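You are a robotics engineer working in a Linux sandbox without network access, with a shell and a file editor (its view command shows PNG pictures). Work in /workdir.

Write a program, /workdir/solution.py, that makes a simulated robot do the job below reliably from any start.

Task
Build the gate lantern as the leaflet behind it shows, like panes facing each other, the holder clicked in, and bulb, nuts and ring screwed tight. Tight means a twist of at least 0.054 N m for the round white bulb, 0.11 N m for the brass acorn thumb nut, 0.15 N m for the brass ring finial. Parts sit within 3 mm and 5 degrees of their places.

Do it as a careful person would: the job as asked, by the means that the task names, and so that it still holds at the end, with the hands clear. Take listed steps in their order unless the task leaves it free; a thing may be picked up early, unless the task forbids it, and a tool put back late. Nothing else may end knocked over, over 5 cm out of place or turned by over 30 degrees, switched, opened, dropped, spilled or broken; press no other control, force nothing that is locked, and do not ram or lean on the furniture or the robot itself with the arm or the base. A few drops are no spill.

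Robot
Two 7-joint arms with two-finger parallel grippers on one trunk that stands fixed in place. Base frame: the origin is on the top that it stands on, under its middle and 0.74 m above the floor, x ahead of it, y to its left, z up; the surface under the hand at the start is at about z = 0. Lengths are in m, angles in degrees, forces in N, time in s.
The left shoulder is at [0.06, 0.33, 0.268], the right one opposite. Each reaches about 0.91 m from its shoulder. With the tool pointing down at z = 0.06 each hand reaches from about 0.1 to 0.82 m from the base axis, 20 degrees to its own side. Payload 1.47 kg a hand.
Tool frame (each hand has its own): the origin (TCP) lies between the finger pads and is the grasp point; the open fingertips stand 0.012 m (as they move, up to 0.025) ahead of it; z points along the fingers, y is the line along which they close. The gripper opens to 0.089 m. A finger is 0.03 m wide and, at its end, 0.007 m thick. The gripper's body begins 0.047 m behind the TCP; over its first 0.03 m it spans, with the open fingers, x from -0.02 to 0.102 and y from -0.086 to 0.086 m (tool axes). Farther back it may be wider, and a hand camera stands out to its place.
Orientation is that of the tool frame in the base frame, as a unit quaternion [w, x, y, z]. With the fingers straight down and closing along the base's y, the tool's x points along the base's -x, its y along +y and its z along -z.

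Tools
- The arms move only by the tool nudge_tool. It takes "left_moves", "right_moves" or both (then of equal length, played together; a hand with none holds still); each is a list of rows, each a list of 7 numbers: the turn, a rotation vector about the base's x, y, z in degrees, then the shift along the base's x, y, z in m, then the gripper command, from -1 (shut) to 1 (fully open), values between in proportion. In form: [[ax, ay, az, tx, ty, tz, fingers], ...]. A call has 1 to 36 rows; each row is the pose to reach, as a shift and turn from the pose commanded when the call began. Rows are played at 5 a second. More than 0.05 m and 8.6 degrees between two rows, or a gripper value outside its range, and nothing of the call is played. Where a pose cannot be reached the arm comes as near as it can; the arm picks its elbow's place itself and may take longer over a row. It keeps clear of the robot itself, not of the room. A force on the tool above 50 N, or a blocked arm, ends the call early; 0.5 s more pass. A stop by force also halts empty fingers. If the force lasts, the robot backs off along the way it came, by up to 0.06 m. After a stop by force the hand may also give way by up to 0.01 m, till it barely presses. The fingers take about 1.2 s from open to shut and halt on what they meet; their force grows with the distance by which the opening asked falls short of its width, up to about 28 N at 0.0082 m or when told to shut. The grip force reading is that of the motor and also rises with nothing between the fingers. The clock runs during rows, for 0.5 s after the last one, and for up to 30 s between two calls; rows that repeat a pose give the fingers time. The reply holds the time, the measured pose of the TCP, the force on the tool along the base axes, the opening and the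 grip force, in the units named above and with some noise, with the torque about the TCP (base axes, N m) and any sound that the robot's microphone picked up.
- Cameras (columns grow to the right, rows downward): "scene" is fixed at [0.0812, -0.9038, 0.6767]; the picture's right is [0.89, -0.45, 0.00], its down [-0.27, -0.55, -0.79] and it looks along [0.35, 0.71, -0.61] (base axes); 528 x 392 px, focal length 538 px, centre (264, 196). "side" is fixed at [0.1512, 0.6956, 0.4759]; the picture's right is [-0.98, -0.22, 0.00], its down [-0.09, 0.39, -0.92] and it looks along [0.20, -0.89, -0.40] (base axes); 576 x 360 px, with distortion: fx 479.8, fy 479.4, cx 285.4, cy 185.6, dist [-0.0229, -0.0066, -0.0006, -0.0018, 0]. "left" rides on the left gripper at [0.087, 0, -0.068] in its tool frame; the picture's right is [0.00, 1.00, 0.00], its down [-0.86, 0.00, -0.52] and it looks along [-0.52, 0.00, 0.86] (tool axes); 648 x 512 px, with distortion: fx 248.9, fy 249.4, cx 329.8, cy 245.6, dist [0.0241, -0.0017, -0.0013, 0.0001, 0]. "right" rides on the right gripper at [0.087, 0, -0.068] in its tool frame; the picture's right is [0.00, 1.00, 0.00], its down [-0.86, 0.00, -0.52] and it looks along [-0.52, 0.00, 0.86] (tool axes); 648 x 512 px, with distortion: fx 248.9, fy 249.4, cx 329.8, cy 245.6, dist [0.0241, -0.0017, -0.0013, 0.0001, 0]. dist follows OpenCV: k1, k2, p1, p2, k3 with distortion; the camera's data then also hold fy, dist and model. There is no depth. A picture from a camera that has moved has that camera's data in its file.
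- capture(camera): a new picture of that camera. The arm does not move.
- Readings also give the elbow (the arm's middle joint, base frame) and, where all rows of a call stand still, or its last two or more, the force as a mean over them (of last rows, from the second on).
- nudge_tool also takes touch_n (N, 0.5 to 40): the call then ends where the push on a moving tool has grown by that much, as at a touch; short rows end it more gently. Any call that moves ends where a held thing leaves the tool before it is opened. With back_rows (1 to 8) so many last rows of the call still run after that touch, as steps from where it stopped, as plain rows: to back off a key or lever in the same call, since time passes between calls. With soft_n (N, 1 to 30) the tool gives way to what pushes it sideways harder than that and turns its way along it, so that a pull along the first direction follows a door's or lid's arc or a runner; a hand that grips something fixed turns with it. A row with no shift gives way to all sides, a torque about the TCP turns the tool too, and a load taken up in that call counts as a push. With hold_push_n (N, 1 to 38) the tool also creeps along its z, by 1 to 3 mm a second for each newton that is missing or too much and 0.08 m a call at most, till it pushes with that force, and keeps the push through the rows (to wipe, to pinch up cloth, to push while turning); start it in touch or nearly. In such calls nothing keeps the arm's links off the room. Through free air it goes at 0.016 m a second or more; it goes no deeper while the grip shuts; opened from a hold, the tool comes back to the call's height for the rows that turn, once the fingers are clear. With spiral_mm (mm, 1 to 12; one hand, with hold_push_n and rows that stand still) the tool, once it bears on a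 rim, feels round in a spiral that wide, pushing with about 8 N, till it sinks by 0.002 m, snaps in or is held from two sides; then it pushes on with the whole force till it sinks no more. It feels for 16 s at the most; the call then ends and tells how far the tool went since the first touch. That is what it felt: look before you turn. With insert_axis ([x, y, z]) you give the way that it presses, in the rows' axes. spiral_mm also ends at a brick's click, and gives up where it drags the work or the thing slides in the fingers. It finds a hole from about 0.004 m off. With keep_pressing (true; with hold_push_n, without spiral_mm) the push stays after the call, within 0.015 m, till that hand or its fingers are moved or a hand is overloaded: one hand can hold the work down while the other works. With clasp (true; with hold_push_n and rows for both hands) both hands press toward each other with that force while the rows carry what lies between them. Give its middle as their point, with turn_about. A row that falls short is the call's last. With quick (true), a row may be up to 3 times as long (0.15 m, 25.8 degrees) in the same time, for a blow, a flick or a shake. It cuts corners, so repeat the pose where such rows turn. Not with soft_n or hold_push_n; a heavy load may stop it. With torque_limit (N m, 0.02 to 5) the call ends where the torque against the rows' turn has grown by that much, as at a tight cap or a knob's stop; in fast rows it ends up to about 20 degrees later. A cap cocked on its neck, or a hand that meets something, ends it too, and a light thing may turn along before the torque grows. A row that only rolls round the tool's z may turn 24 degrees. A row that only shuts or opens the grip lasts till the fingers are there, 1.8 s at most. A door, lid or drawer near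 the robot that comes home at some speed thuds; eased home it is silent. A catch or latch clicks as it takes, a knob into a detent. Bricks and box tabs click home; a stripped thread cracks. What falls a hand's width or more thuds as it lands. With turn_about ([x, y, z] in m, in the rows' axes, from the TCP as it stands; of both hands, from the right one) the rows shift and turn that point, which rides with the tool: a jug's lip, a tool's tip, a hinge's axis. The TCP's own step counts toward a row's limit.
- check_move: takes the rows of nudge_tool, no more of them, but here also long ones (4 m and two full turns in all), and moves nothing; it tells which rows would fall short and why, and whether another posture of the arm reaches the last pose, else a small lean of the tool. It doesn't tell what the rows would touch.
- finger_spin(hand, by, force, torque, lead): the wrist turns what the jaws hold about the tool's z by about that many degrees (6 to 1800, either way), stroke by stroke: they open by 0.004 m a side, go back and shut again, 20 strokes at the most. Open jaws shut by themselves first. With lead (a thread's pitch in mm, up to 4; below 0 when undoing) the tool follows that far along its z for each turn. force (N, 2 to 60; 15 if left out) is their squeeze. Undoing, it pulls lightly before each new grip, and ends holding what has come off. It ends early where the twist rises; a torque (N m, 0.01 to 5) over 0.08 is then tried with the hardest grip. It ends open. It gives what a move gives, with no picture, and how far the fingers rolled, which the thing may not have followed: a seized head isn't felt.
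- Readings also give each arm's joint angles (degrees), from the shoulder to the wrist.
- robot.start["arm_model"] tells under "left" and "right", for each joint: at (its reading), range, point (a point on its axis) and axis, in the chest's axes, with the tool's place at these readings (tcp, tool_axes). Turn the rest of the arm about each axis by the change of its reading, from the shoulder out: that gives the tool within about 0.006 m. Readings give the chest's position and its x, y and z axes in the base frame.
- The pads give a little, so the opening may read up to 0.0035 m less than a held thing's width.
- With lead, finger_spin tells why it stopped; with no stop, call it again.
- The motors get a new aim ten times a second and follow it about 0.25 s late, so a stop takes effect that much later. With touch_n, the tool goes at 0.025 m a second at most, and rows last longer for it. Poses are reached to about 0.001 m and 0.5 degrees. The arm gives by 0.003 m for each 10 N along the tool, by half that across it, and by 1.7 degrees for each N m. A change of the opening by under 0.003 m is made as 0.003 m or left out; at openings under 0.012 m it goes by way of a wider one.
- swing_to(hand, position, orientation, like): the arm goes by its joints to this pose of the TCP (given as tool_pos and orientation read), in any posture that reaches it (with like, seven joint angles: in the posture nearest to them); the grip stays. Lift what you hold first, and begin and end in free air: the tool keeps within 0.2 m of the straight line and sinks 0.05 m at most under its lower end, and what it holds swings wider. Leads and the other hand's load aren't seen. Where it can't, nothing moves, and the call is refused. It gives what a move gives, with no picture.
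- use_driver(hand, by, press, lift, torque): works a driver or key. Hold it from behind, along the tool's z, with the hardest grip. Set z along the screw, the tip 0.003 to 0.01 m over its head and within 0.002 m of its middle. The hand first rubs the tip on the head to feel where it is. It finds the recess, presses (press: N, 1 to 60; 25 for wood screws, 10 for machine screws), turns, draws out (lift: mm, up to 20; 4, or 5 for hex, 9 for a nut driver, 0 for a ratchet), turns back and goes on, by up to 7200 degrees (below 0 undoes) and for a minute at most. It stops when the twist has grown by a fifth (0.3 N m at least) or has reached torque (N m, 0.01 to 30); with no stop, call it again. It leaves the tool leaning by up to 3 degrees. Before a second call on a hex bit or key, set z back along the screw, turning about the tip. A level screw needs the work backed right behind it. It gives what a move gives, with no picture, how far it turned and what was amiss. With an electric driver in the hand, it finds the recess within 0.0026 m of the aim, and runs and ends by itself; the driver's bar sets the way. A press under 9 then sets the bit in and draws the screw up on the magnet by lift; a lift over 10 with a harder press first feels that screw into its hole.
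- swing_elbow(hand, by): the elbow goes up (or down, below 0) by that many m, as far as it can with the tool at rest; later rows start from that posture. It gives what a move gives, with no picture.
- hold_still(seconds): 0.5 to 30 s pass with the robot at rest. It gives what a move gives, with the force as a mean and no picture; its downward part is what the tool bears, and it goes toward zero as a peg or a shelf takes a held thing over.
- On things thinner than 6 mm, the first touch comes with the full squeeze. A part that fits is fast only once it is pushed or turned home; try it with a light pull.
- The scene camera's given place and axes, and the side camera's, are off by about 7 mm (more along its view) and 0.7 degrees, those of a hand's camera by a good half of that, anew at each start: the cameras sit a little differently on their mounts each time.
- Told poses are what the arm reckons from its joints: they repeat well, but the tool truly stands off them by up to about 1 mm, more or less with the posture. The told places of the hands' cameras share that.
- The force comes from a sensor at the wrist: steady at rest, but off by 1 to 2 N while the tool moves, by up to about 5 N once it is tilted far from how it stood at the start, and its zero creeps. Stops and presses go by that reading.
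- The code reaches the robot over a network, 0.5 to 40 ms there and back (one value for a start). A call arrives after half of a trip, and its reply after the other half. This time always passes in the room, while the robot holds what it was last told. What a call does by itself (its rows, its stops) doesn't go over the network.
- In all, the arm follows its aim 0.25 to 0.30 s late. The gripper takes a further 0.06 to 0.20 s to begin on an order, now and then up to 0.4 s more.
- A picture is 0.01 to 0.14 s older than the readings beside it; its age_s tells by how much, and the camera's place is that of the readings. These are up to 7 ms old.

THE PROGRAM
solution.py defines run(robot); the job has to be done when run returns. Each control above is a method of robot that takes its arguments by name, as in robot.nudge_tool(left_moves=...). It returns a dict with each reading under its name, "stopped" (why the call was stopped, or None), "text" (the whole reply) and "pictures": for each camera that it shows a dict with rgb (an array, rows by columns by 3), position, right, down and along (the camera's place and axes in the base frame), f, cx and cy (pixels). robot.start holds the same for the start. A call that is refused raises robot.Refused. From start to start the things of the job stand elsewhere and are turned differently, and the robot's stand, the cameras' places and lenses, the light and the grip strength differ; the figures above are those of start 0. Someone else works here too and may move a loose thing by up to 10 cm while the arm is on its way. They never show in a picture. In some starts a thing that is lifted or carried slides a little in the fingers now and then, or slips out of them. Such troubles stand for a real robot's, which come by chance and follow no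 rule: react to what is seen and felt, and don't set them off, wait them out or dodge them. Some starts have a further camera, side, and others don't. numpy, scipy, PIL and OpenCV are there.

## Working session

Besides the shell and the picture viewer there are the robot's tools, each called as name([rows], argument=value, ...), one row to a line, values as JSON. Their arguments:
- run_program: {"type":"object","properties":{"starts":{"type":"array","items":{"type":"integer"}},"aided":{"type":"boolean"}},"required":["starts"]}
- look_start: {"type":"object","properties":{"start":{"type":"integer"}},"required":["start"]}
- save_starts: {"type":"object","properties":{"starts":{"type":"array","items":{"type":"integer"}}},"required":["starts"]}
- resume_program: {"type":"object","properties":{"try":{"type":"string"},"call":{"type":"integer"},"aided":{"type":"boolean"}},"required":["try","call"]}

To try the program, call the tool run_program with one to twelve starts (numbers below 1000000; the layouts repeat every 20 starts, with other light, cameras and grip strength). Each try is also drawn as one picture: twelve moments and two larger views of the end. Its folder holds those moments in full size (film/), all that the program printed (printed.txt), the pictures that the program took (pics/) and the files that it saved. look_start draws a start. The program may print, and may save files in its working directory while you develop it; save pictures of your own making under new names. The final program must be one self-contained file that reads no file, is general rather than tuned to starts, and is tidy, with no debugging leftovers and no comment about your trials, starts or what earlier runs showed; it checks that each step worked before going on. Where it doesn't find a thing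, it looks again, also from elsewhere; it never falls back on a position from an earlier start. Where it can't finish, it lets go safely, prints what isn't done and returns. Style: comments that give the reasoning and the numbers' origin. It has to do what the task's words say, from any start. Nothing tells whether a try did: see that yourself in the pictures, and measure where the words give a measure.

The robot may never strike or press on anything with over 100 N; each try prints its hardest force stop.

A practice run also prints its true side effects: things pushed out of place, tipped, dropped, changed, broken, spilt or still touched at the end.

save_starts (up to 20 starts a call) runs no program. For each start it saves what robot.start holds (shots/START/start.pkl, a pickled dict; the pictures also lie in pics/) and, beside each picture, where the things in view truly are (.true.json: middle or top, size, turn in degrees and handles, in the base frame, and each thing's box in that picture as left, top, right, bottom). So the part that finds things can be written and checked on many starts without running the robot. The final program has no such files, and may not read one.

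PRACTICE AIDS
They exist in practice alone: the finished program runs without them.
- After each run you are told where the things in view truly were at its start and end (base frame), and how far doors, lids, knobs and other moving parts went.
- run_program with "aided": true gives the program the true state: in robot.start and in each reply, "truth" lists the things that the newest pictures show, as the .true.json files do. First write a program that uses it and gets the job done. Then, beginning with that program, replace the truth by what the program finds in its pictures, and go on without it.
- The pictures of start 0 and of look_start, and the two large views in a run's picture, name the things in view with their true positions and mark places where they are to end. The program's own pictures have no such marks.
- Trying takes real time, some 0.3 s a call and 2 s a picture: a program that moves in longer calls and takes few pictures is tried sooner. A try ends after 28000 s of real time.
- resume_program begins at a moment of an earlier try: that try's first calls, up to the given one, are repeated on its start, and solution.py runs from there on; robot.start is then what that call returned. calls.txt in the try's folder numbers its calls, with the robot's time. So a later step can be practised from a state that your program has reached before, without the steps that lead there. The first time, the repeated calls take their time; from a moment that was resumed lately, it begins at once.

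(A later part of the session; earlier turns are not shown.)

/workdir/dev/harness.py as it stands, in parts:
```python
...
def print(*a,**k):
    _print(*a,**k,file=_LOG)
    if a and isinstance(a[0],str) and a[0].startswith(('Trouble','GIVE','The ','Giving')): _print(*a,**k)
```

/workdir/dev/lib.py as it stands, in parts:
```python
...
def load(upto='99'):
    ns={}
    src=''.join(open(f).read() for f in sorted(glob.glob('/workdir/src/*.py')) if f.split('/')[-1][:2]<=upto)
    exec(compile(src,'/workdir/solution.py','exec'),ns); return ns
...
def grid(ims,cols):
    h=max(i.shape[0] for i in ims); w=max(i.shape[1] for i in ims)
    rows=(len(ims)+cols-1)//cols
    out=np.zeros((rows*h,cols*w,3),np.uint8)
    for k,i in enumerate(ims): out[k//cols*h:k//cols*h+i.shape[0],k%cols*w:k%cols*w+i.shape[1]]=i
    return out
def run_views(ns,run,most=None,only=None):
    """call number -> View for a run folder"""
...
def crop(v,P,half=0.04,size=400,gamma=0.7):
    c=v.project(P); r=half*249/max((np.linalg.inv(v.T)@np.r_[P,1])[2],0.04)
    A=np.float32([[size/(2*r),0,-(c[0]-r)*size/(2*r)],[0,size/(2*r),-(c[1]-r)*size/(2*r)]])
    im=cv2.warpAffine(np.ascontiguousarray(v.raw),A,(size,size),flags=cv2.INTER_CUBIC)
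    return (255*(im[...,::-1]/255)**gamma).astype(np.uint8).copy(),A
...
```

```bash
cd /workdir; sed -n 845,976p runs/037_start72/log.txt | cut -c1-200
```

```text
== SEAT 18 ring finial
  grip right 6.0 2.7 0.01  -47 4 [-11.7  -5.6 -15.3] [ 0.03 -0.3  -0.95] [-0.62 -0.3   0.72]
   [552] t=1159.4 nudge r 10  p=[407.1, -216.1, 250.3] F=[-0.8, 0.1, 0.3] Mz=0.0 w=49.6/0.0 j=[17, -18, 7, 132, -9, 70, 49] ez=0.56 
   [553] t=1162.0 nudge r 10  p=[467.5, -328.1, 71.1] F=[-0.7, 0.0, 0.5] Mz=0.01 w=49.6/0.1 j=[4, 5, 2, 140, -29, 39, 78] ez=0.56 
   [554] capture right
  seen [-0.8 -0.8  0.3] [1.7 0.9 1.2] 0.59
  grip right 6.0 3.0 0.01  -45 7 [-11.3  -5.3 -15.7] [ 0.04 -0.3  -0.95] [-0.64 -0.3   0.7 ]
   [555] t=1164.4 nudge r 3  p=[466.0, -329.8, 68.8] F=[-1.0, 0.2, 0.4] Mz=0.02 w=32.8/0.2 j=[4, 5, 2, 142, -31, 37, 78] ez=0.56 
   [556] t=1166.0 nudge r 5 {'touch_n': 4.0} p=[467.5, -337.1, 46.6] F=[-0.8, 0.3, 0.3] Mz=0.02 w=32.8/0.0 j=[4, 9, 1, 141, -34, 33, 80] ez=0.55 
   [557] t=1167.1 nudge r 1  p=[467.6, -337.0, 46.7] F=[-0.6, 0.2, 0.7] Mz=0.01 w=26.0/22.1 j=[4, 9, 1, 141, -34, 33, 80] ez=0.55 
   [558] t=1168.5 nudge r 4  p=[467.3, -336.9, 76.6] F=[-0.9, 0.2, -0.4] Mz=0.01 w=26.0/21.9 j=[4, 4, 2, 141, -30, 38, 76] ez=0.56 
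   [559] t=1171.4 nudge r 12  p=[444.1, -268.9, 275.2] F=[-1.2, -0.1, -0.2] Mz=-0.01 w=26.0/22.3 j=[12, -19, -3, 128, 0, 68, 26] ez=0.56 
   [560] t=1174.2 nudge r 11  p=[401.4, -144.1, 292.8] F=[-0.8, 0.4, -0.6] Mz=-0.09 w=26.0/22.3 j=[32, -27, -18, 139, 29, 60, -34] ez=0.55 
   [561] t=1176.9 nudge r 11  p=[359.9, -20.3, 310.5] F=[-0.6, 0.5, -0.3] Mz=-0.09 w=26.0/22.1 j=[61, -32, -32, 150, 71, 42, -111] ez=0.54 
   [562] capture right
  load [-0.24 -0.03 -0.1 ] [ 0.04 -0.39  0.03] [0.64 0.65] 0 0
   [563] t=1179.3 nudge l 8  p=[340.1, 257.4, 344.7] F=[-1.1, -1.4, -0.1] Mz=0.13 w=38.8/0.0 j=[10, -38, -22, 139, 31, 86, -29] ez=0.53 
   [564] t=1181.2 nudge l 7  p=[360.2, 77.4, 335.7] F=[-1.6, -2.2, 0.0] Mz=0.23 w=38.8/0.0 j=[26, -32, -14, 149, 68, 65, -46] ez=0.54 
   [565] capture left
  offered [1.4 0.7 2.1] [-1.1 -0.7 -0.1] [0.52568439]
   [566] t=1182.5 nudge l 3  p=[363.2, 79.3, 337.2] F=[-1.4, -2.3, 0.0] Mz=0.19 w=18.8/0.0 j=[26, -31, -15, 148, 69, 66, -48] ez=0.54 
   [567] t=1184.6 nudge l 8 {'touch_n': 4.0} p=[362.7, 45.7, 324.5] F=[-1.3, -2.1, 0.0] Mz=0.18 w=18.8/0.0 j=[30, -28, -12, 148, 74, 62, -50] ez=0.55 
   [568] t=1186.0 nudge l 1  p=[362.9, 45.9, 324.1] F=[-0.3, -1.7, 0.2] Mz=0.28 w=7.2/28.3 j=[30, -28, -12, 148, 74, 62, -50] ez=0.55 
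   [569] t=1186.9 nudge r 1  p=[360.4, -19.4, 310.6] F=[-0.7, 0.7, 0.3] Mz=-0.12 w=32.8/0.0 j=[61, -32, -32, 149, 71, 43, -111] ez=0.54 
   [570] t=1188.3 nudge r 4  p=[359.0, -46.9, 321.8] F=[-0.7, 0.8, 0.2] Mz=-0.11 w=32.8/0.2 j=[56, -36, -32, 151, 64, 46, -107] ez=0.53 
   [571] t=1189.2 nudge r 2  p=[358.8, -112.1, 347.8] F=[-0.8, 0.6, 0.1] Mz=-0.12 w=32.8/0.1 j=[47, -43, -35, 150, 52, 56, -101] ez=0.51 
   [572] t=1191.8 nudge r 10  p=[329.4, -290.8, 324.0] F=[-0.8, 0.2, 0.0] Mz=-0.08 w=32.8/0.1 j=[15, -44, -25, 140, 17, 83, -51] ez=0.51 
   [573] t=1194.3 nudge r 10  p=[299.2, -470.5, 299.4] F=[-0.5, 0.2, -0.2] Mz=-0.02 w=32.8/0.0 j=[-9, -42, -16, 139, -10, 82, -19] ez=0.52 
  place score -205.9
   [574] t=1197.5 nudge l 13  p=[328.0, -39.3, 293.7] F=[-0.7, -1.3, -0.1] Mz=0.06 w=6.8/28.3 j=[19, -22, 24, 133, 40, 52, 58] ez=0.56 
   [575] t=1200.4 nudge l 12  p=[300.2, -104.1, 255.3] F=[-0.5, -0.7, 0.4] Mz=0.01 w=6.8/28.1 j=[14, 6, 49, 108, -5, 68, 149] ez=0.56 
   [576] capture left
  load [ 0.73 -0.14 -0.23] [0.05 0.61 0.37] [0.55 0.54] -2 0
  lantern [ 299.19 -104.42   12.08] [ 0.   -0.01 -0.91] 0.66
   [577] t=1201.5 nudge l 1  p=[300.2, -103.9, 247.3] F=[-0.6, -0.5, 0.0] Mz=0.01 w=6.8/28.1 j=[14, 5, 48, 110, -4, 66, 148] ez=0.56 
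   [578] t=1203.3 nudge l 9 {'touch_n': 3} p=[300.0, -103.5, 243.4] F=[-0.5, 0.4, 0.2] Mz=0.0 w=6.8/28.0 j=[14, 6, 48, 110, -4, 65, 148] ez=0.56 stopped in row 6: TOUCH
  peck [1.1 0.6] short 8.5 entry 7.5
   [579] t=1204.5 nudge l 3  p=[299.4, -105.9, 246.4] F=[-0.4, -0.6, 0.2] Mz=0.0 w=6.8/27.4 j=[15, 6, 48, 109, -5, 66, 149] ez=0.56 
   [580] t=1205.9 nudge l 8 {'touch_n': 3} p=[299.6, -105.7, 244.4] F=[-0.3, 2.1, 0.8] Mz=0.0 w=6.8/27.0 j=[15, 6, 48, 109, -5, 66, 150] ez=0.56 stopped in row 5: TOUCH
  peck [-1.2  0.4] short 9.5 entry 7.5
   [581] t=1207.1 nudge l 3  p=[298.8, -104.7, 247.1] F=[-0.6, -0.6, 0.0] Mz=0.0 w=6.8/28.3 j=[14, 5, 48, 110, -4, 66, 148] ez=0.56 
   [582] t=1208.8 nudge l 9 {'touch_n': 3} p=[298.9, -104.0, 243.7] F=[-0.5, 0.2, 0.3] Mz=0.0 w=6.8/27.8 j=[14, 5, 48, 110, -4, 65, 148] ez=0.56 stopped in row 6: TOUCH
  peck [ 0.5 -0.5] short 8.8 entry 7.5
   [583] t=1210.0 nudge l 3  p=[298.6, -105.3, 246.6] F=[-0.5, -0.2, -0.2] Mz=-0.01 w=6.8/27.7 j=[15, 6, 48, 109, -5, 66, 150] ez=0.56 
   [584] t=1211.6 nudge l 8 {'touch_n': 3} p=[299.1, -104.7, 244.0] F=[-0.3, 0.2, 0.3] Mz=0.01 w=6.8/27.7 j=[15, 6, 48, 110, -5, 66, 150] ez=0.56 stopped in row 5: TOUCH
  peck [-0.2 -0.2] short 9.1 entry 7.5
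   [585] t=1212.8 nudge l 3  p=[297.5, -106.2, 247.0] F=[-0.3, -0.2, 0.1] Mz=0.0 w=6.8/28.3 j=[15, 6, 48, 109, -5, 66, 149] ez=0.56 
   [586] t=1214.7 nudge l 9 {'touch_n': 3} p=[298.8, -105.7, 243.6] F=[0.0, 0.8, 0.0] Mz=0.0 w=6.8/27.7 j=[15, 6, 48, 110, -5, 66, 149] ez=0.56 stopped in row 7: TOUCH
  peck [-1.2 -0.4] short 8.7 entry 7.5
   [587] t=1215.8 nudge l 3  p=[297.9, -103.5, 246.7] F=[-0.8, -0.3, 0.3] Mz=0.01 w=6.8/27.7 j=[15, 5, 48, 110, -4, 66, 149] ez=0.56 
   [588] t=1217.5 nudge l 8 {'touch_n': 3} p=[298.0, -103.5, 243.2] F=[-0.3, -0.5, 0.3] Mz=0.01 w=6.8/28.4 j=[15, 6, 48, 110, -4, 66, 149] ez=0.56 stopped in row 6: TOUCH
  peck [ 0.9 -1.4] short 8.3 entry 7.5
   [589] t=1218.7 nudge l 3  p=[300.1, -104.7, 246.1] F=[-0.4, -0.7, 0.0] Mz=0.0 w=6.8/27.7 j=[15, 6, 48, 109, -4, 67, 149] ez=0.56 
   [590] t=1220.6 nudge l 8 {'touch_n': 3} p=[300.1, -104.5, 243.3] F=[-0.6, -0.3, 0.4] Mz=0.01 w=6.8/27.6 j=[15, 6, 48, 109, -4, 66, 149] ez=0.56 stopped in row 7: TOUCH
  peck [0.1 0.8] short 8.4 entry 7.5
   [591] t=1221.8 nudge l 3  p=[300.1, -102.2, 246.1] F=[-0.7, -0.3, 0.2] Mz=0.0 w=6.8/27.4 j=[15, 5, 48, 110, -4, 66, 149] ez=0.56 
   [592] t=1223.7 nudge l 8 {'touch_n': 3} p=[299.7, -103.2, 242.9] F=[-0.5, 0.1, 0.5] Mz=0.0 w=6.8/28.1 j=[15, 6, 48, 110, -4, 66, 149] ez=0.56 stopped in row 7: TOUCH
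  peck [1.3 0.2] short 8.0 entry 7.5
   [593] t=1224.9 nudge l 3  p=[299.3, -101.9, 245.4] F=[-0.6, -0.3, 0.0] Mz=0.0 w=6.8/28.1 j=[15, 5, 48, 110, -4, 66, 148] ez=0.56 
   [594] t=1226.8 nudge l 8 {'touch_n': 3} p=[299.5, -102.0, 242.1] F=[-0.2, -0.2, 0.2] Mz=0.0 w=6.8/28.6 j=[15, 6, 48, 110, -4, 66, 148] ez=0.56 stopped in row 7: TOUCH
  peck [ 2.5 -0.1] short 7.2 entry 7.5
   [595] t=1228.0 nudge l 3  p=[298.8, -105.2, 244.0] F=[-0.1, 1.7, 0.1] Mz=0.02 w=6.8/27.6 j=[16, 7, 48, 109, -6, 67, 150] ez=0.56 
   [596] t=1229.8 nudge l 7 {'touch_n': 3} p=[299.5, -105.1, 243.3] F=[-0.5, 2.0, 0.3] Mz=0.01 w=6.8/27.7 j=[16, 6, 48, 109, -6, 66, 150] ez=0.56 stopped in row 6: TOUCH
  peck [-0.6  0.2] short 8.4 entry 7.5
   [597] t=1231.0 nudge l 3  p=[298.9, -107.2, 245.8] F=[-0.2, 3.0, 0.1] Mz=-0.01 w=6.8/27.9 j=[16, 7, 48, 108, -5, 67, 150] ez=0.56 
   [598] t=1232.6 nudge l 8 {'touch_n': 3} p=[299.0, -107.8, 244.7] F=[0.5, 2.4, 0.3] Mz=0.0 w=6.8/28.1 j=[16, 7, 48, 109, -6, 67, 150] ez=0.56 stopped in row 6: TOUCH
  peck [-3.3 -0. ] short 9.8 entry 7.5
   [599] t=1233.8 nudge l 3  p=[297.0, -106.3, 246.8] F=[1.4, 0.2, 0.5] Mz=0.01 w=6.8/28.1 j=[15, 5, 48, 110, -4, 66, 149] ez=0.56 
   [600] t=1235.7 nudge l 9 {'touch_n': 3} p=[298.1, -105.9, 243.9] F=[0.3, 0.5, 0.6] Mz=0.01 w=6.8/27.9 j=[15, 5, 48, 110, -4, 65, 148] ez=0.56 stopped in row 7: TOUCH
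  peck [-1.5 -1.1] short 9.0 entry 7.5
   [601] t=1236.9 nudge l 3  p=[298.9, -106.9, 246.3] F=[-0.5, -0.7, 0.3] Mz=0.01 w=6.8/28.0 j=[16, 6, 48, 109, -5, 66, 149] ez=0.56 
   [602] t=1238.7 nudge l 9 {'touch_n': 3} p=[299.9, -106.5, 244.3] F=[-0.3, 0.4, 0.2] Mz=0.04 w=6.8/27.9 j=[16, 6, 47, 109, -5, 66, 149] ez=0.56 stopped in row 6: TOUCH
  peck [-1.9  0.8] short 9.4 entry 7.5
   [603] t=1239.9 nudge l 3  p=[300.3, -105.0, 246.5] F=[-0.3, -0.5, -0.1] Mz=0.0 w=6.8/27.5 j=[16, 6, 47, 109, -4, 66, 149] ez=0.56 
   [604] t=1241.8 nudge l 9 {'touch_n': 3} p=[300.7, -105.5, 244.0] F=[-0.8, -0.1, 0.7] Mz=0.01 w=6.8/27.5 j=[16, 6, 47, 109, -4, 66, 148] ez=0.56 stopped in row 7: TOUCH
  peck [-0.8  1.5] short 9.1 entry 7.5
   [605] t=1243.2 nudge l 3  p=[297.8, -104.0, 246.5] F=[0.8, -0.3, 0.1] Mz=0.0 w=6.8/27.9 j=[16, 6, 47, 109, -5, 67, 149] ez=0.56 
   [606] t=1244.6 nudge l 9 {'touch_n': 3} p=[297.4, -104.3, 246.4] F=[0.9, -0.3, 0.3] Mz=0.01 w=6.8/28.3 j=[16, 6, 47, 109, -5, 67, 149] ez=0.56 stopped in row 4: TOUCH
  peck [ 0.  -1.9] short 11.5 entry 7.5
   [607] t=1245.8 nudge l 3  p=[297.2, -104.6, 255.9] F=[-0.6, -0.1, -0.1] Mz=0.0 w=6.8/27.3 j=[16, 5, 47, 108, -4, 68, 148] ez=0.56 
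  place score -646.8
   [608] t=1247.3 nudge l 5  p=[298.3, -104.3, 253.4] F=[-0.5, -0.3, 0.3] Mz=0.01 w=6.8/28.2 j=[16, 5, 47, 109, -3, 67, 148] ez=0.56 
   [609] capture left
  load [-0.13  0.16 -0.2 ] [-0.28  0.3   0.26] [0.52 0.5 ] -2 0
  lantern [ 299.41 -104.95   12.  ] [ 0.05  0.02 -1.04] 0.5
   [610] t=1249.1 nudge l 1  p=[300.5, -104.9, 248.5] F=[-0.6, 0.0, -0.2] Mz=0.0 w=6.8/28.0 j=[16, 6, 47, 109, -4, 67, 148] ez=0.56 
   [611] capture left
  load [ 0.04  0.08 -0.04] [-0.16  0.25  0.2 ] [0.49 0.49] -2 0
  lantern [ 299.38 -105.33   12.02] [ 0.06 -0.   -1.04] 0.58
   [612] t=1250.1 nudge l 1  p=[299.3, -104.5, 246.3] F=[-0.2, -0.3, 0.0] Mz=0.01 w=6.8/27.8 j=[16, 5, 47, 110, -3, 66, 148] ez=0.56 
   [613] t=1252.1 nudge l 9 {'touch_n': 3} p=[300.2, -105.3, 243.7] F=[-0.4, 0.4, 0.2] Mz=0.0 w=6.8/28.0 j=[16, 6, 47, 110, -3, 65, 148] ez=0.56 stopped in row 7: TOUCH
  peck [-0.3  0.4] short 9.3 entry 7.5
   [614] t=1253.3 nudge l 3  p=[298.8, -104.2, 245.9] F=[-0.4, -1.0, -0.1] Mz=0.01 w=6.8/28.1 j=[16, 5, 47, 110, -4, 66, 149] ez=0.56 
   [615] t=1255.2 nudge l 9 {'touch_n': 3} p=[299.7, -104.5, 243.9] F=[-0.7, -0.6, 0.8] Mz=0.01 w=6.8/28.1 j=[16, 5, 47, 110, -4, 65, 148] ez=0.56 stopped in row 7: TOUCH
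  peck [ 0.5 -0.1] short 9.5 entry 7.5
   [616] t=1256.4 nudge l 3  p=[298.9, -105.3, 246.0] F=[0.6, 0.1, -0.1] Mz=-0.02 w=6.8/27.1 j=[16, 6, 47, 109, -4, 67, 149] ez=0.56 
   [617] t=1258.2 nudge l 9 {'touch_n': 3} p=[299.5, -106.1, 244.0] F=[0.0, -0.1, 0.2] Mz=0.01 w=6.8/27.9 j=[16, 6, 47, 109, -4, 66, 149] ez=0.55 stopped in row 6: TOUCH
  peck [-1.2 -0.2] short 9.6 entry 7.5
   [618] t=1259.4 nudge l 3  p=[299.1, -103.4, 246.3] F=[0.0, -1.3, -0.1] Mz=0.02 w=6.8/27.7 j=[16, 6, 46, 110, -4, 66, 149] ez=0.56 
   [619] t=1261.0 nudge l 9 {'touch_n': 3} p=[299.3, -103.9, 243.6] F=[-0.3, -2.0, 0.2] Mz=0.03 w=6.8/28.6 j=[16, 5, 46, 110, -3, 65, 148] ez=0.56 stopped in row 6: TOUCH
  peck [ 1.  -0.6] short 9.2 entry 7.5
   [620] t=1262.2 nudge l 3  p=[300.8, -102.2, 246.8] F=[-0.4, -0.4, -0.3] Mz=0.0 w=6.8/27.9 j=[16, 6, 46, 109, -3, 67, 148] ez=0.56 
   [621] t=1263.8 nudge l 9 {'touch_n': 3} p=[300.5, -103.1, 246.4] F=[-0.7, -0.9, 0.1] Mz=-0.01 w=6.8/27.9 j=[16, 6, 46, 109, -4, 67, 148] ez=0.56 stopped in row 5: TOUCH
  peck [1.9 0.5] short 12.0 entry 7.5
   [622] t=1264.9 nudge l 3  p=[300.2, -102.3, 255.9] F=[-0.5, -0.2, -0.2] Mz=0.0 w=6.8/27.7 j=[16, 5, 46, 108, -3, 68, 148] ez=0.56 
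  place score -976.4
   [623] t=1266.5 nudge l 5  p=[299.6, -104.9, 254.0] F=[-0.7, -0.3, 0.2] Mz=0.0 w=6.8/28.2 j=[16, 5, 46, 109, -3, 67, 148] ez=0.56 
   [624] capture left
  load [-0.11 -0.05 -0.06] [ 0.01 -0.16  0.07] [0.5 0.5] 0 0
  lantern [ 299.27 -105.35   11.95] [ 0.05 -0.01 -1.12] 0.48
   [625] t=1267.5 nudge l 1  p=[299.7, -105.0, 246.4] F=[-0.8, -0.4, 0.2] Mz=0.0 w=6.8/27.6 j=[16, 6, 46, 109, -4, 66, 149] ez=0.56 
   [626] t=1269.5 nudge l 9 {'touch_n': 3} p=[300.1, -105.6, 243.7] F=[-0.2, 0.1, 0.5] Mz=0.01 w=6.8/27.7 j=[17, 6, 46, 109, -4, 66, 149] ez=0.56 stopped in row 7: TOUCH
  peck [-0.6  0.4] short 9.4 entry 7.5
   [627] t=1270.7 nudge l 3  p=[299.4, -104.1, 245.5] F=[-0.5, -0.2, 0.3] Mz=0.0 w=6.8/28.1 j=[16, 6, 46, 109, -4, 66, 149] ez=0.56 
   [628] t=1272.3 nudge l 9 {'touch_n': 3} p=[299.8, -103.7, 243.4] F=[-0.4, -0.9, 0.2] Mz=0.0 w=6.8/27.9 j=[16, 5, 46, 110, -3, 65, 148] ez=0.56 stopped in row 6: TOUCH
  peck [ 1.2 -0.1] short 9.1 entry 7.5
   [629] t=1273.5 nudge l 3  p=[299.2, -104.3, 246.3] F=[1.4, 0.0, -0.1] Mz=0.02 w=6.8/27.9 j=[17, 6, 46, 109, -4, 67, 148] ez=0.56 
   [630] t=1275.5 nudge l 9 {'touch_n': 3} p=[299.6, -105.0, 243.8] F=[-0.2, 0.2, 0.8] Mz=0.0 w=6.8/27.5 j=[17, 6, 46, 109, -4, 66, 148] ez=0.56 stopped in row 7: TOUCH
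  peck [-0.1 -0.1] short 9.5 entry 7.5
   [631] t=1276.7 nudge l 3  p=[298.8, -105.4, 245.6] F=[0.1, 0.3, -0.1] Mz=-0.02 w=6.8/28.1 j=[17, 6, 46, 110, -4, 66, 149] ez=0.56 
   [632] t=1278.4 nudge l 9 {'touch_n': 3} p=[299.4, -105.3, 243.7] F=[0.1, 0.8, 0.2] Mz=0.01 w=6.8/27.6 j=[17, 6, 46, 110, -4, 66, 149] ez=0.56 stopped in row 6: TOUCH
  peck [-0.4 -0.3] short 9.4 entry 7.5
   [633] t=1279.6 nudge l 3  p=[298.9, -106.4, 246.6] F=[0.5, 2.0, 0.3] Mz=0.01 w=6.8/28.1 j=[17, 6, 46, 108, -4, 67, 149] ez=0.56 
   [634] t=1281.1 nudge l 9 {'touch_n': 3} p=[299.2, -107.0, 244.3] F=[-0.1, 0.9, 0.2] Mz=0.0 w=6.8/28.0 j=[17, 7, 46, 108, -5, 67, 149] ez=0.56 stopped in row 5: TOUCH
  peck [-2.1 -0.4] short 10.0 entry 7.5
   [635] t=1282.1 nudge l 2  p=[298.1, -107.5, 252.9] F=[-0.4, 0.3, 0.0] Mz=0.0 w=6.8/28.1 j=[17, 6, 46, 108, -4, 68, 149] ez=0.56 
Trouble: the ring finial finds no way in.
   [636] t=1283.7 nudge l 5  p=[298.3, -107.6, 273.9] F=[-0.5, 0.0, -0.1] Mz=0.0 w=6.8/28.0 j=[17, 5, 46, 105, -3, 71, 148] ez=0.56 
   [637] t=1285.8 nudge l 8  p=[299.0, 9.5, 267.2] F=[-0.4, -0.1, 0.0] Mz=0.0 w=6.8/28.2 j=[17, -17, 32, 125, 10, 70, 70] ez=0.56 
   [638] t=1287.9 nudge l 7  p=[302.1, 32.9, 128.8] F=[-1.7, 1.2, 1.7] Mz=0.01 w=6.8/28.1 j=[18, -9, 33, 143, 8, 45, 56] ez=0.56 stops so far: 1, the hardest at 50 N stopped in row 7: the force on the
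Trouble: the left hand did not get to [0.299 0.037 0.092]: stopped in row 7 (left hand): the force on the tool passed its limit at 50 N (the readings are from after the stop); the commanded pose is no
   [639] t=1289.3 nudge l 4  p=[302.1, 32.9, 147.8] F=[-0.2, -0.5, -2.6] Mz=-0.01 w=6.8/27.9 j=[18, -12, 32, 142, 9, 49, 54] ez=0.56 stops so far: 1, the hardest at 50 N
```

```bash
cd /workdir; sed -n 717,752p runs/037_start63/log.txt | cut -c1-230; grep -n "lantern" runs/037_start63/log.txt | tail -12
```

```text
== SEAT 15 nut
  grip right 6.0 2.6 0.14  -27 12 [ 0.6 -0.6 29.3] [-0.1   0.1  -0.99] [ 0.7  -0.7  -0.14]
   [466] t=954.0 nudge r 9  p=[277.3, -332.4, 199.5] F=[0.0, -0.2, 0.3] Mz=0.02 w=50.0/0.0 j=[16, -52, -17, 160, -10, 74, 26] ez=0.49 
   [467] t=956.4 nudge r 9  p=[248.2, -394.0, 65.9] F=[0.3, -0.3, 0.3] Mz=0.0 w=50.0/0.0 j=[0, -36, -29, 174, -18, 48, 36] ez=0.53 
   [468] capture right
  seen [-0.7  1.1  0. ] [-0.  0. -0.] 0.71
  grip right 6.0 2.6 0.15  -27 12 [ 0.6 -0.6 29.3] [-0.1   0.1  -0.99] [ 0.7  -0.7  -0.14]
   [469] t=957.9 nudge r 3  p=[249.3, -392.7, 63.6] F=[-0.2, 0.2, 0.1] Mz=0.02 w=29.0/0.0 j=[1, -36, -29, 175, -18, 46, 36] ez=0.53 
   [470] t=959.5 nudge r 5 {'touch_n': 4.0} p=[247.0, -390.5, 41.5] F=[0.1, -0.1, 0.5] Mz=0.02 w=29.0/0.1 j=[1, -30, -30, 176, -19, 39, 36] ez=0.55 
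   [471] t=960.6 nudge r 1  p=[247.0, -390.5, 41.5] F=[0.0, 0.1, 0.5] Mz=0.02 w=16.8/24.1 j=[1, -30, -30, 176, -19, 39, 36] ez=0.55 
   [472] t=962.0 nudge r 4  p=[246.3, -391.0, 71.3] F=[-0.1, -0.4, -0.1] Mz=0.01 w=16.8/23.7 j=[0, -39, -27, 175, -18, 49, 37] ez=0.53 
  place score -2359.2
   [473] t=965.2 nudge r 13  p=[263.5, -308.8, 202.1] F=[0.2, 0.0, -0.2] Mz=0.02 w=16.8/23.7 j=[28, -61, -22, 163, -15, 77, -2] ez=0.45 
   [474] t=966.2 swing r  {'by': 0.10900000000000004} p=[263.5, -309.0, 201.9] F=[0.1, 0.1, 0.1] Mz=0.01 w=16.8/24.5 j=[16, -58, -12, 163, -6, 75, -11] ez=0.47 right hand out of reach, approached as far as the arm can: row 1
   [475] t=969.2 nudge r 12  p=[285.7, -199.9, 202.2] F=[-0.3, 0.0, -0.4] Mz=0.01 w=16.8/24.1 j=[49, -50, -17, 160, -15, 64, -68] ez=0.50 
   [476] t=972.1 nudge r 12  p=[304.5, -108.6, 181.3] F=[0.0, 0.1, 0.1] Mz=0.02 w=16.8/23.9 j=[73, -33, -27, 153, -25, 53, -122] ez=0.54 
   [477] capture right
  load [-0.7  -0.02 -0.14] [ 0.02  0.07 -0.  ] [0.69 0.69] 0 -1
  lantern [ 350.14 -153.98   11.81] [-0.   -0.   -0.21] 0.61
   [478] t=973.1 nudge r 1  p=[302.0, -108.1, 174.3] F=[0.0, 0.4, 0.1] Mz=0.0 w=16.8/24.0 j=[73, -32, -27, 154, -25, 52, -121] ez=0.54 
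   [479] capture right
  load [-0.03  0.13 -0.03] [ 0.   -0.03 -0.  ] [0.68 0.68] 0 0
  lantern [ 350.35 -153.66   11.87] [-0.    0.01 -0.35] 0.63
   [480] t=974.0 nudge r 1  p=[303.8, -109.0, 174.1] F=[0.1, -0.1, -0.3] Mz=0.01 w=16.8/23.1 j=[73, -32, -27, 154, -26, 52, -120] ez=0.54 
   [481] t=976.3 nudge r 10 {'touch_n': 3} p=[303.6, -108.1, 167.9] F=[-0.4, -0.2, -0.1] Mz=0.02 w=16.8/24.3 j=[73, -31, -27, 155, -26, 50, -120] ez=0.54 stopped in row 9: TOUCH
  peck [-0.5 -0. ] short 7.6 entry 9.0
   [482] t=983.9 nudge r 35  p=[305.1, -109.6, 164.0] F=[0.0, 0.1, 0.5] Mz=0.02 w=16.8/24.1 j=[32, -28, 7, 156, 13, 47, 125] ez=0.55 
  stroke 280 8 {} 3.7 [0.  0.1 0.5] [-0.05  0.    0.02] False
   [483] t=988.1 nudge r 16  p=[305.1, -108.3, 162.7] F=[-0.1, 0.2, 0.2] Mz=0.01 w=25.9/0.0 j=[78, -28, -35, 150, -19, 54, -129] ez=0.55 heard: thud
   [484] t=989.2 nudge r 1  p=[305.6, -108.0, 163.4] F=[-0.3, 0.2, 0.2] Mz=0.02 w=0.0/19.7 j=[78, -27, -35, 150, -19, 55, -129] ez=0.55 
Trouble: the fingers did not close on the nut.
   [485] t=990.4 nudge r 1  p=[305.8, -108.0, 163.9] F=[0.6, -1.3, 2.0] Mz=0.01 w=14.0/0.1 j=[78, -27, -35, 150, -19, 55, -129] ez=0.55 
   [486] t=991.5 nudge r 3  p=[305.2, -108.2, 193.1] F=[-0.6, 0.6, 0.3] Mz=0.01 w=14.0/0.0 j=[79, -31, -34, 147, -19, 61, -128] ez=0.54 
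   [487] t=994.0 nudge r 9  p=[303.7, -213.9, 227.4] F=[0.1, 0.3, 0.1] Mz=0.01 w=14.0/0.0 j=[55, -46, -24, 151, -18, 72, -89] ez=0.51 
   [488] t=996.4 nudge r 9  p=[301.5, -350.2, 266.0] F=[-0.3, -0.2, 0.1] Mz=0.01 w=14.0/0.0 j=[27, -54, -22, 149, -18, 83, -47] ez=0.48 
   [489] t=998.5 nudge r 8  p=[299.3, -471.4, 299.9] F=[0.1, 0.0, 0.4] Mz=0.01 w=14.0/0.0 j=[4, -45, -24, 139, -16, 84, -12] ez=0.51 
499:  lantern [ 350.39 -154.01   11.72] [0.01 0.   0.27] 0.55
519:  lantern [ 350.06 -154.34   11.74] [ 0.03 -0.02  0.24] 0.73
523:  lantern [ 350.56 -154.42   11.78] [ 0.03 -0.03  0.34] 0.76
571:  lantern [ 349.97 -154.33   12.04] [ 0.01 -0.01  0.26] 0.63
590:  lantern [ 349.93 -154.41   11.85] [-0.01  0.    0.25] 0.72
594:  lantern [ 349.98 -154.68   11.85] [-0.02 -0.03  0.23] 0.74
642:  lantern [ 350.   -154.68   12.17] [ 0.01 -0.07  0.25] 0.66
662:  lantern [ 349.85 -154.19   11.57] [-0.   -0.02  0.03] 0.71
666:  lantern [ 350.03 -154.02   11.6 ] [-0.01 -0.01  0.04] 0.71
714:  lantern [ 349.79 -154.06   11.98] [0.01 0.01 0.01] 0.72
735:  lantern [ 350.14 -153.98   11.81] [-0.   -0.   -0.21] 0.61
739:  lantern [ 350.35 -153.66   11.87] [-0.    0.01 -0.35] 0.63
```

```bash
cd /workdir; cat dev/lib.py | head -80; ls runs/037_start63/pics | sed -n 70,100p | tr '\n' ' '; grep -n "480\|481\|482\|483" runs/037_start63/calls.txt | cut -c1-300
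```

```text
import glob,pickle,json
import numpy as np, cv2
def load(upto='99'):
    ns={}
    src=''.join(open(f).read() for f in sorted(glob.glob('/workdir/src/*.py')) if f.split('/')[-1][:2]<=upto)
    exec(compile(src,'/workdir/solution.py','exec'),ns); return ns
def overlay(view,items,scale=4,crop=None,pad=12,size=None):
    """items: list of meshes (world)"""
    pts=[]
    for m in items:
        P=view.outline(m,[o for o in items if o is not m],spacing=1.5)[0]
        pts.append(view.project(P))
    allp=np.concatenate(pts)
    h,w=view.smooth.shape[:2]
    if crop is None:
        if len(allp)==0: crop=(0,0,w,h)
        else: crop=(max(0,int(allp[:,0].min())-pad),max(0,int(allp[:,1].min())-pad),min(w,int(allp[:,0].max())+pad),min(h,int(allp[:,1].max())+pad))
    x0,y0,x1,y1=crop
    if size: scale=size/max(x1-x0,y1-y0)
    im=np.clip(255*(view.smooth[y0:y1,x0:x1,::-1]/255)**0.75,0,255).astype(np.uint8)
    im=cv2.resize(im,None,fx=scale,fy=scale,interpolation=cv2.INTER_CUBIC)
    for uv in allp:
        u,v=(uv-[x0,y0]+0.5)*scale-0.5
        cv2.circle(im,(int(round(u*16)),int(round(v*16))),12,(0,0,255) ,-1,cv2.LINE_AA,4)
    if size:
        out=np.zeros((size,size,3),np.uint8); out[:im.shape[0],:im.shape[1]]=im[:size,:size]; im=out
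    return im
def grid(ims,cols):
    h=max(i.shape[0] for i in ims); w=max(i.shape[1] for i in ims)
    rows=(len(ims)+cols-1)//cols
    out=np.zeros((rows*h,cols*w,3),np.uint8)
    for k,i in enumerate(ims): out[k//cols*h:k//cols*h+i.shape[0],k%cols*w:k%cols*w+i.shape[1]]=i
    return out
def run_views(ns,run,most=None,only=None):
    """call number -> View for a run folder"""
    import os
    L=pickle.load(open(f'/workdir/runs/{run}/looks.pkl','rb'))
    fs=sorted((f for f in glob.glob(f'/workdir/runs/{run}/pics/*.json') if not os.path.basename(f).startswith('000') and 'true' not in f and ('left' in f or 'right' in f)),key=lambda f:int(os.path.basename(f).split('_')[0]))
    fs=fs[-len(L):] if len(fs)>len(L) else fs
    out={}; final={l['hand']:l for l in L}
    for l,f in list(zip(L,fs))[:most]:
        if only and l['n'] not in only: continue
        pic=json.load(open(f)); pic['rgb']=cv2.imread(f[:-5]+'.png')[...,::-1]
        v=ns['View'](pic,final[l['hand']]['mount'],l['opening']); v.wood=final[l['hand']]['wood']; v.load=l['load']; v.hand=l['hand']; v.raw=pic['rgb']; out[l['n']]=v
    return out
def crop(v,P,half=0.04,size=400,gamma=0.7):
    c=v.project(P); r=half*249/max((np.linalg.inv(v.T)@np.r_[P,1])[2],0.04)
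    A=np.float32([[size/(2*r),0,-(c[0]-r)*size/(2*r)],[0,size/(2*r),-(c[1]-r)*size/(2*r)]])
    im=cv2.warpAffine(np.ascontiguousarray(v.raw),A,(size,size),flags=cv2.INTER_CUBIC)
    return (255*(im[...,::-1]/255)**gamma).astype(np.uint8).copy(),A
def crop_over(v,P,meshes=(),half=0.04,size=400,held=False,blockers=()):
    im,A=crop(v,P,half,size)
    for m in meshes:
        for uv in v.project(v.outline(m,[o for o in meshes if o is not m]+list(blockers),held,spacing=1.5)[0]):
            u,w=A@np.r_[uv,1]; cv2.circle(im,(int(round(u*16)),int(round(w*16))),12,(0,0,255),-1,cv2.LINE_AA,4)
    return im
160_left.png 168_left.json 168_left.png 171_left.json 171_left.png 178_left.json 178_left.png 186_left.json 186_left.png 189_left.json 189_left.png 197_left.json 197_left.png 205_left.json 205_left.png 208_left.json 208_left.png 220_right.json 220_right.png 222_right.json 222_right.png 224_right.json 224_right.png 226_right.json 226_right.png 229_right.json 229_right.png 232_left.json 232_left.png 235_left.json 235_left.png 260:260 480.9 s nudge_tool
261:261 483.3 s nudge_tool
262:262 483.3 s capture
480:480 974.0 s nudge_tool
481:481 976.3 s nudge_tool
482:482 983.9 s nudge_tool
483:483 988.1 s nudge_tool
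```

```bash
cd /workdir/dev; cat > /tmp/a.py <<'E'
import sys; sys.path.insert(0,'/workdir/dev')
from lib import *
ns=load(); globals().update({k:v for k,v in ns.items() if not k.startswith('__') and k not in('grid','load')})
import re
V=run_views(ns,'037_start63')
ks=[k for k in V if k>=477]; print(ks[:14])
ims=[]
for k in (477,479):
    v=V[k]; ims.append(crop(v,np.array([0.304,-0.108,0.145]),0.04,500)[0])
for k in ks[2:12]:
    ims.append(cv2.resize(V[k].raw[...,::-1],(500,395)))
cv2.imwrite('/workdir/v/a.png',grid(ims[:2]+ims[5:7]+ims[9:11],3))
E
python /tmp/a.py
```

```text
[477, 479, 491, 493, 495, 497, 499, 502, 505, 507, 509, 511, 517, 519]
```

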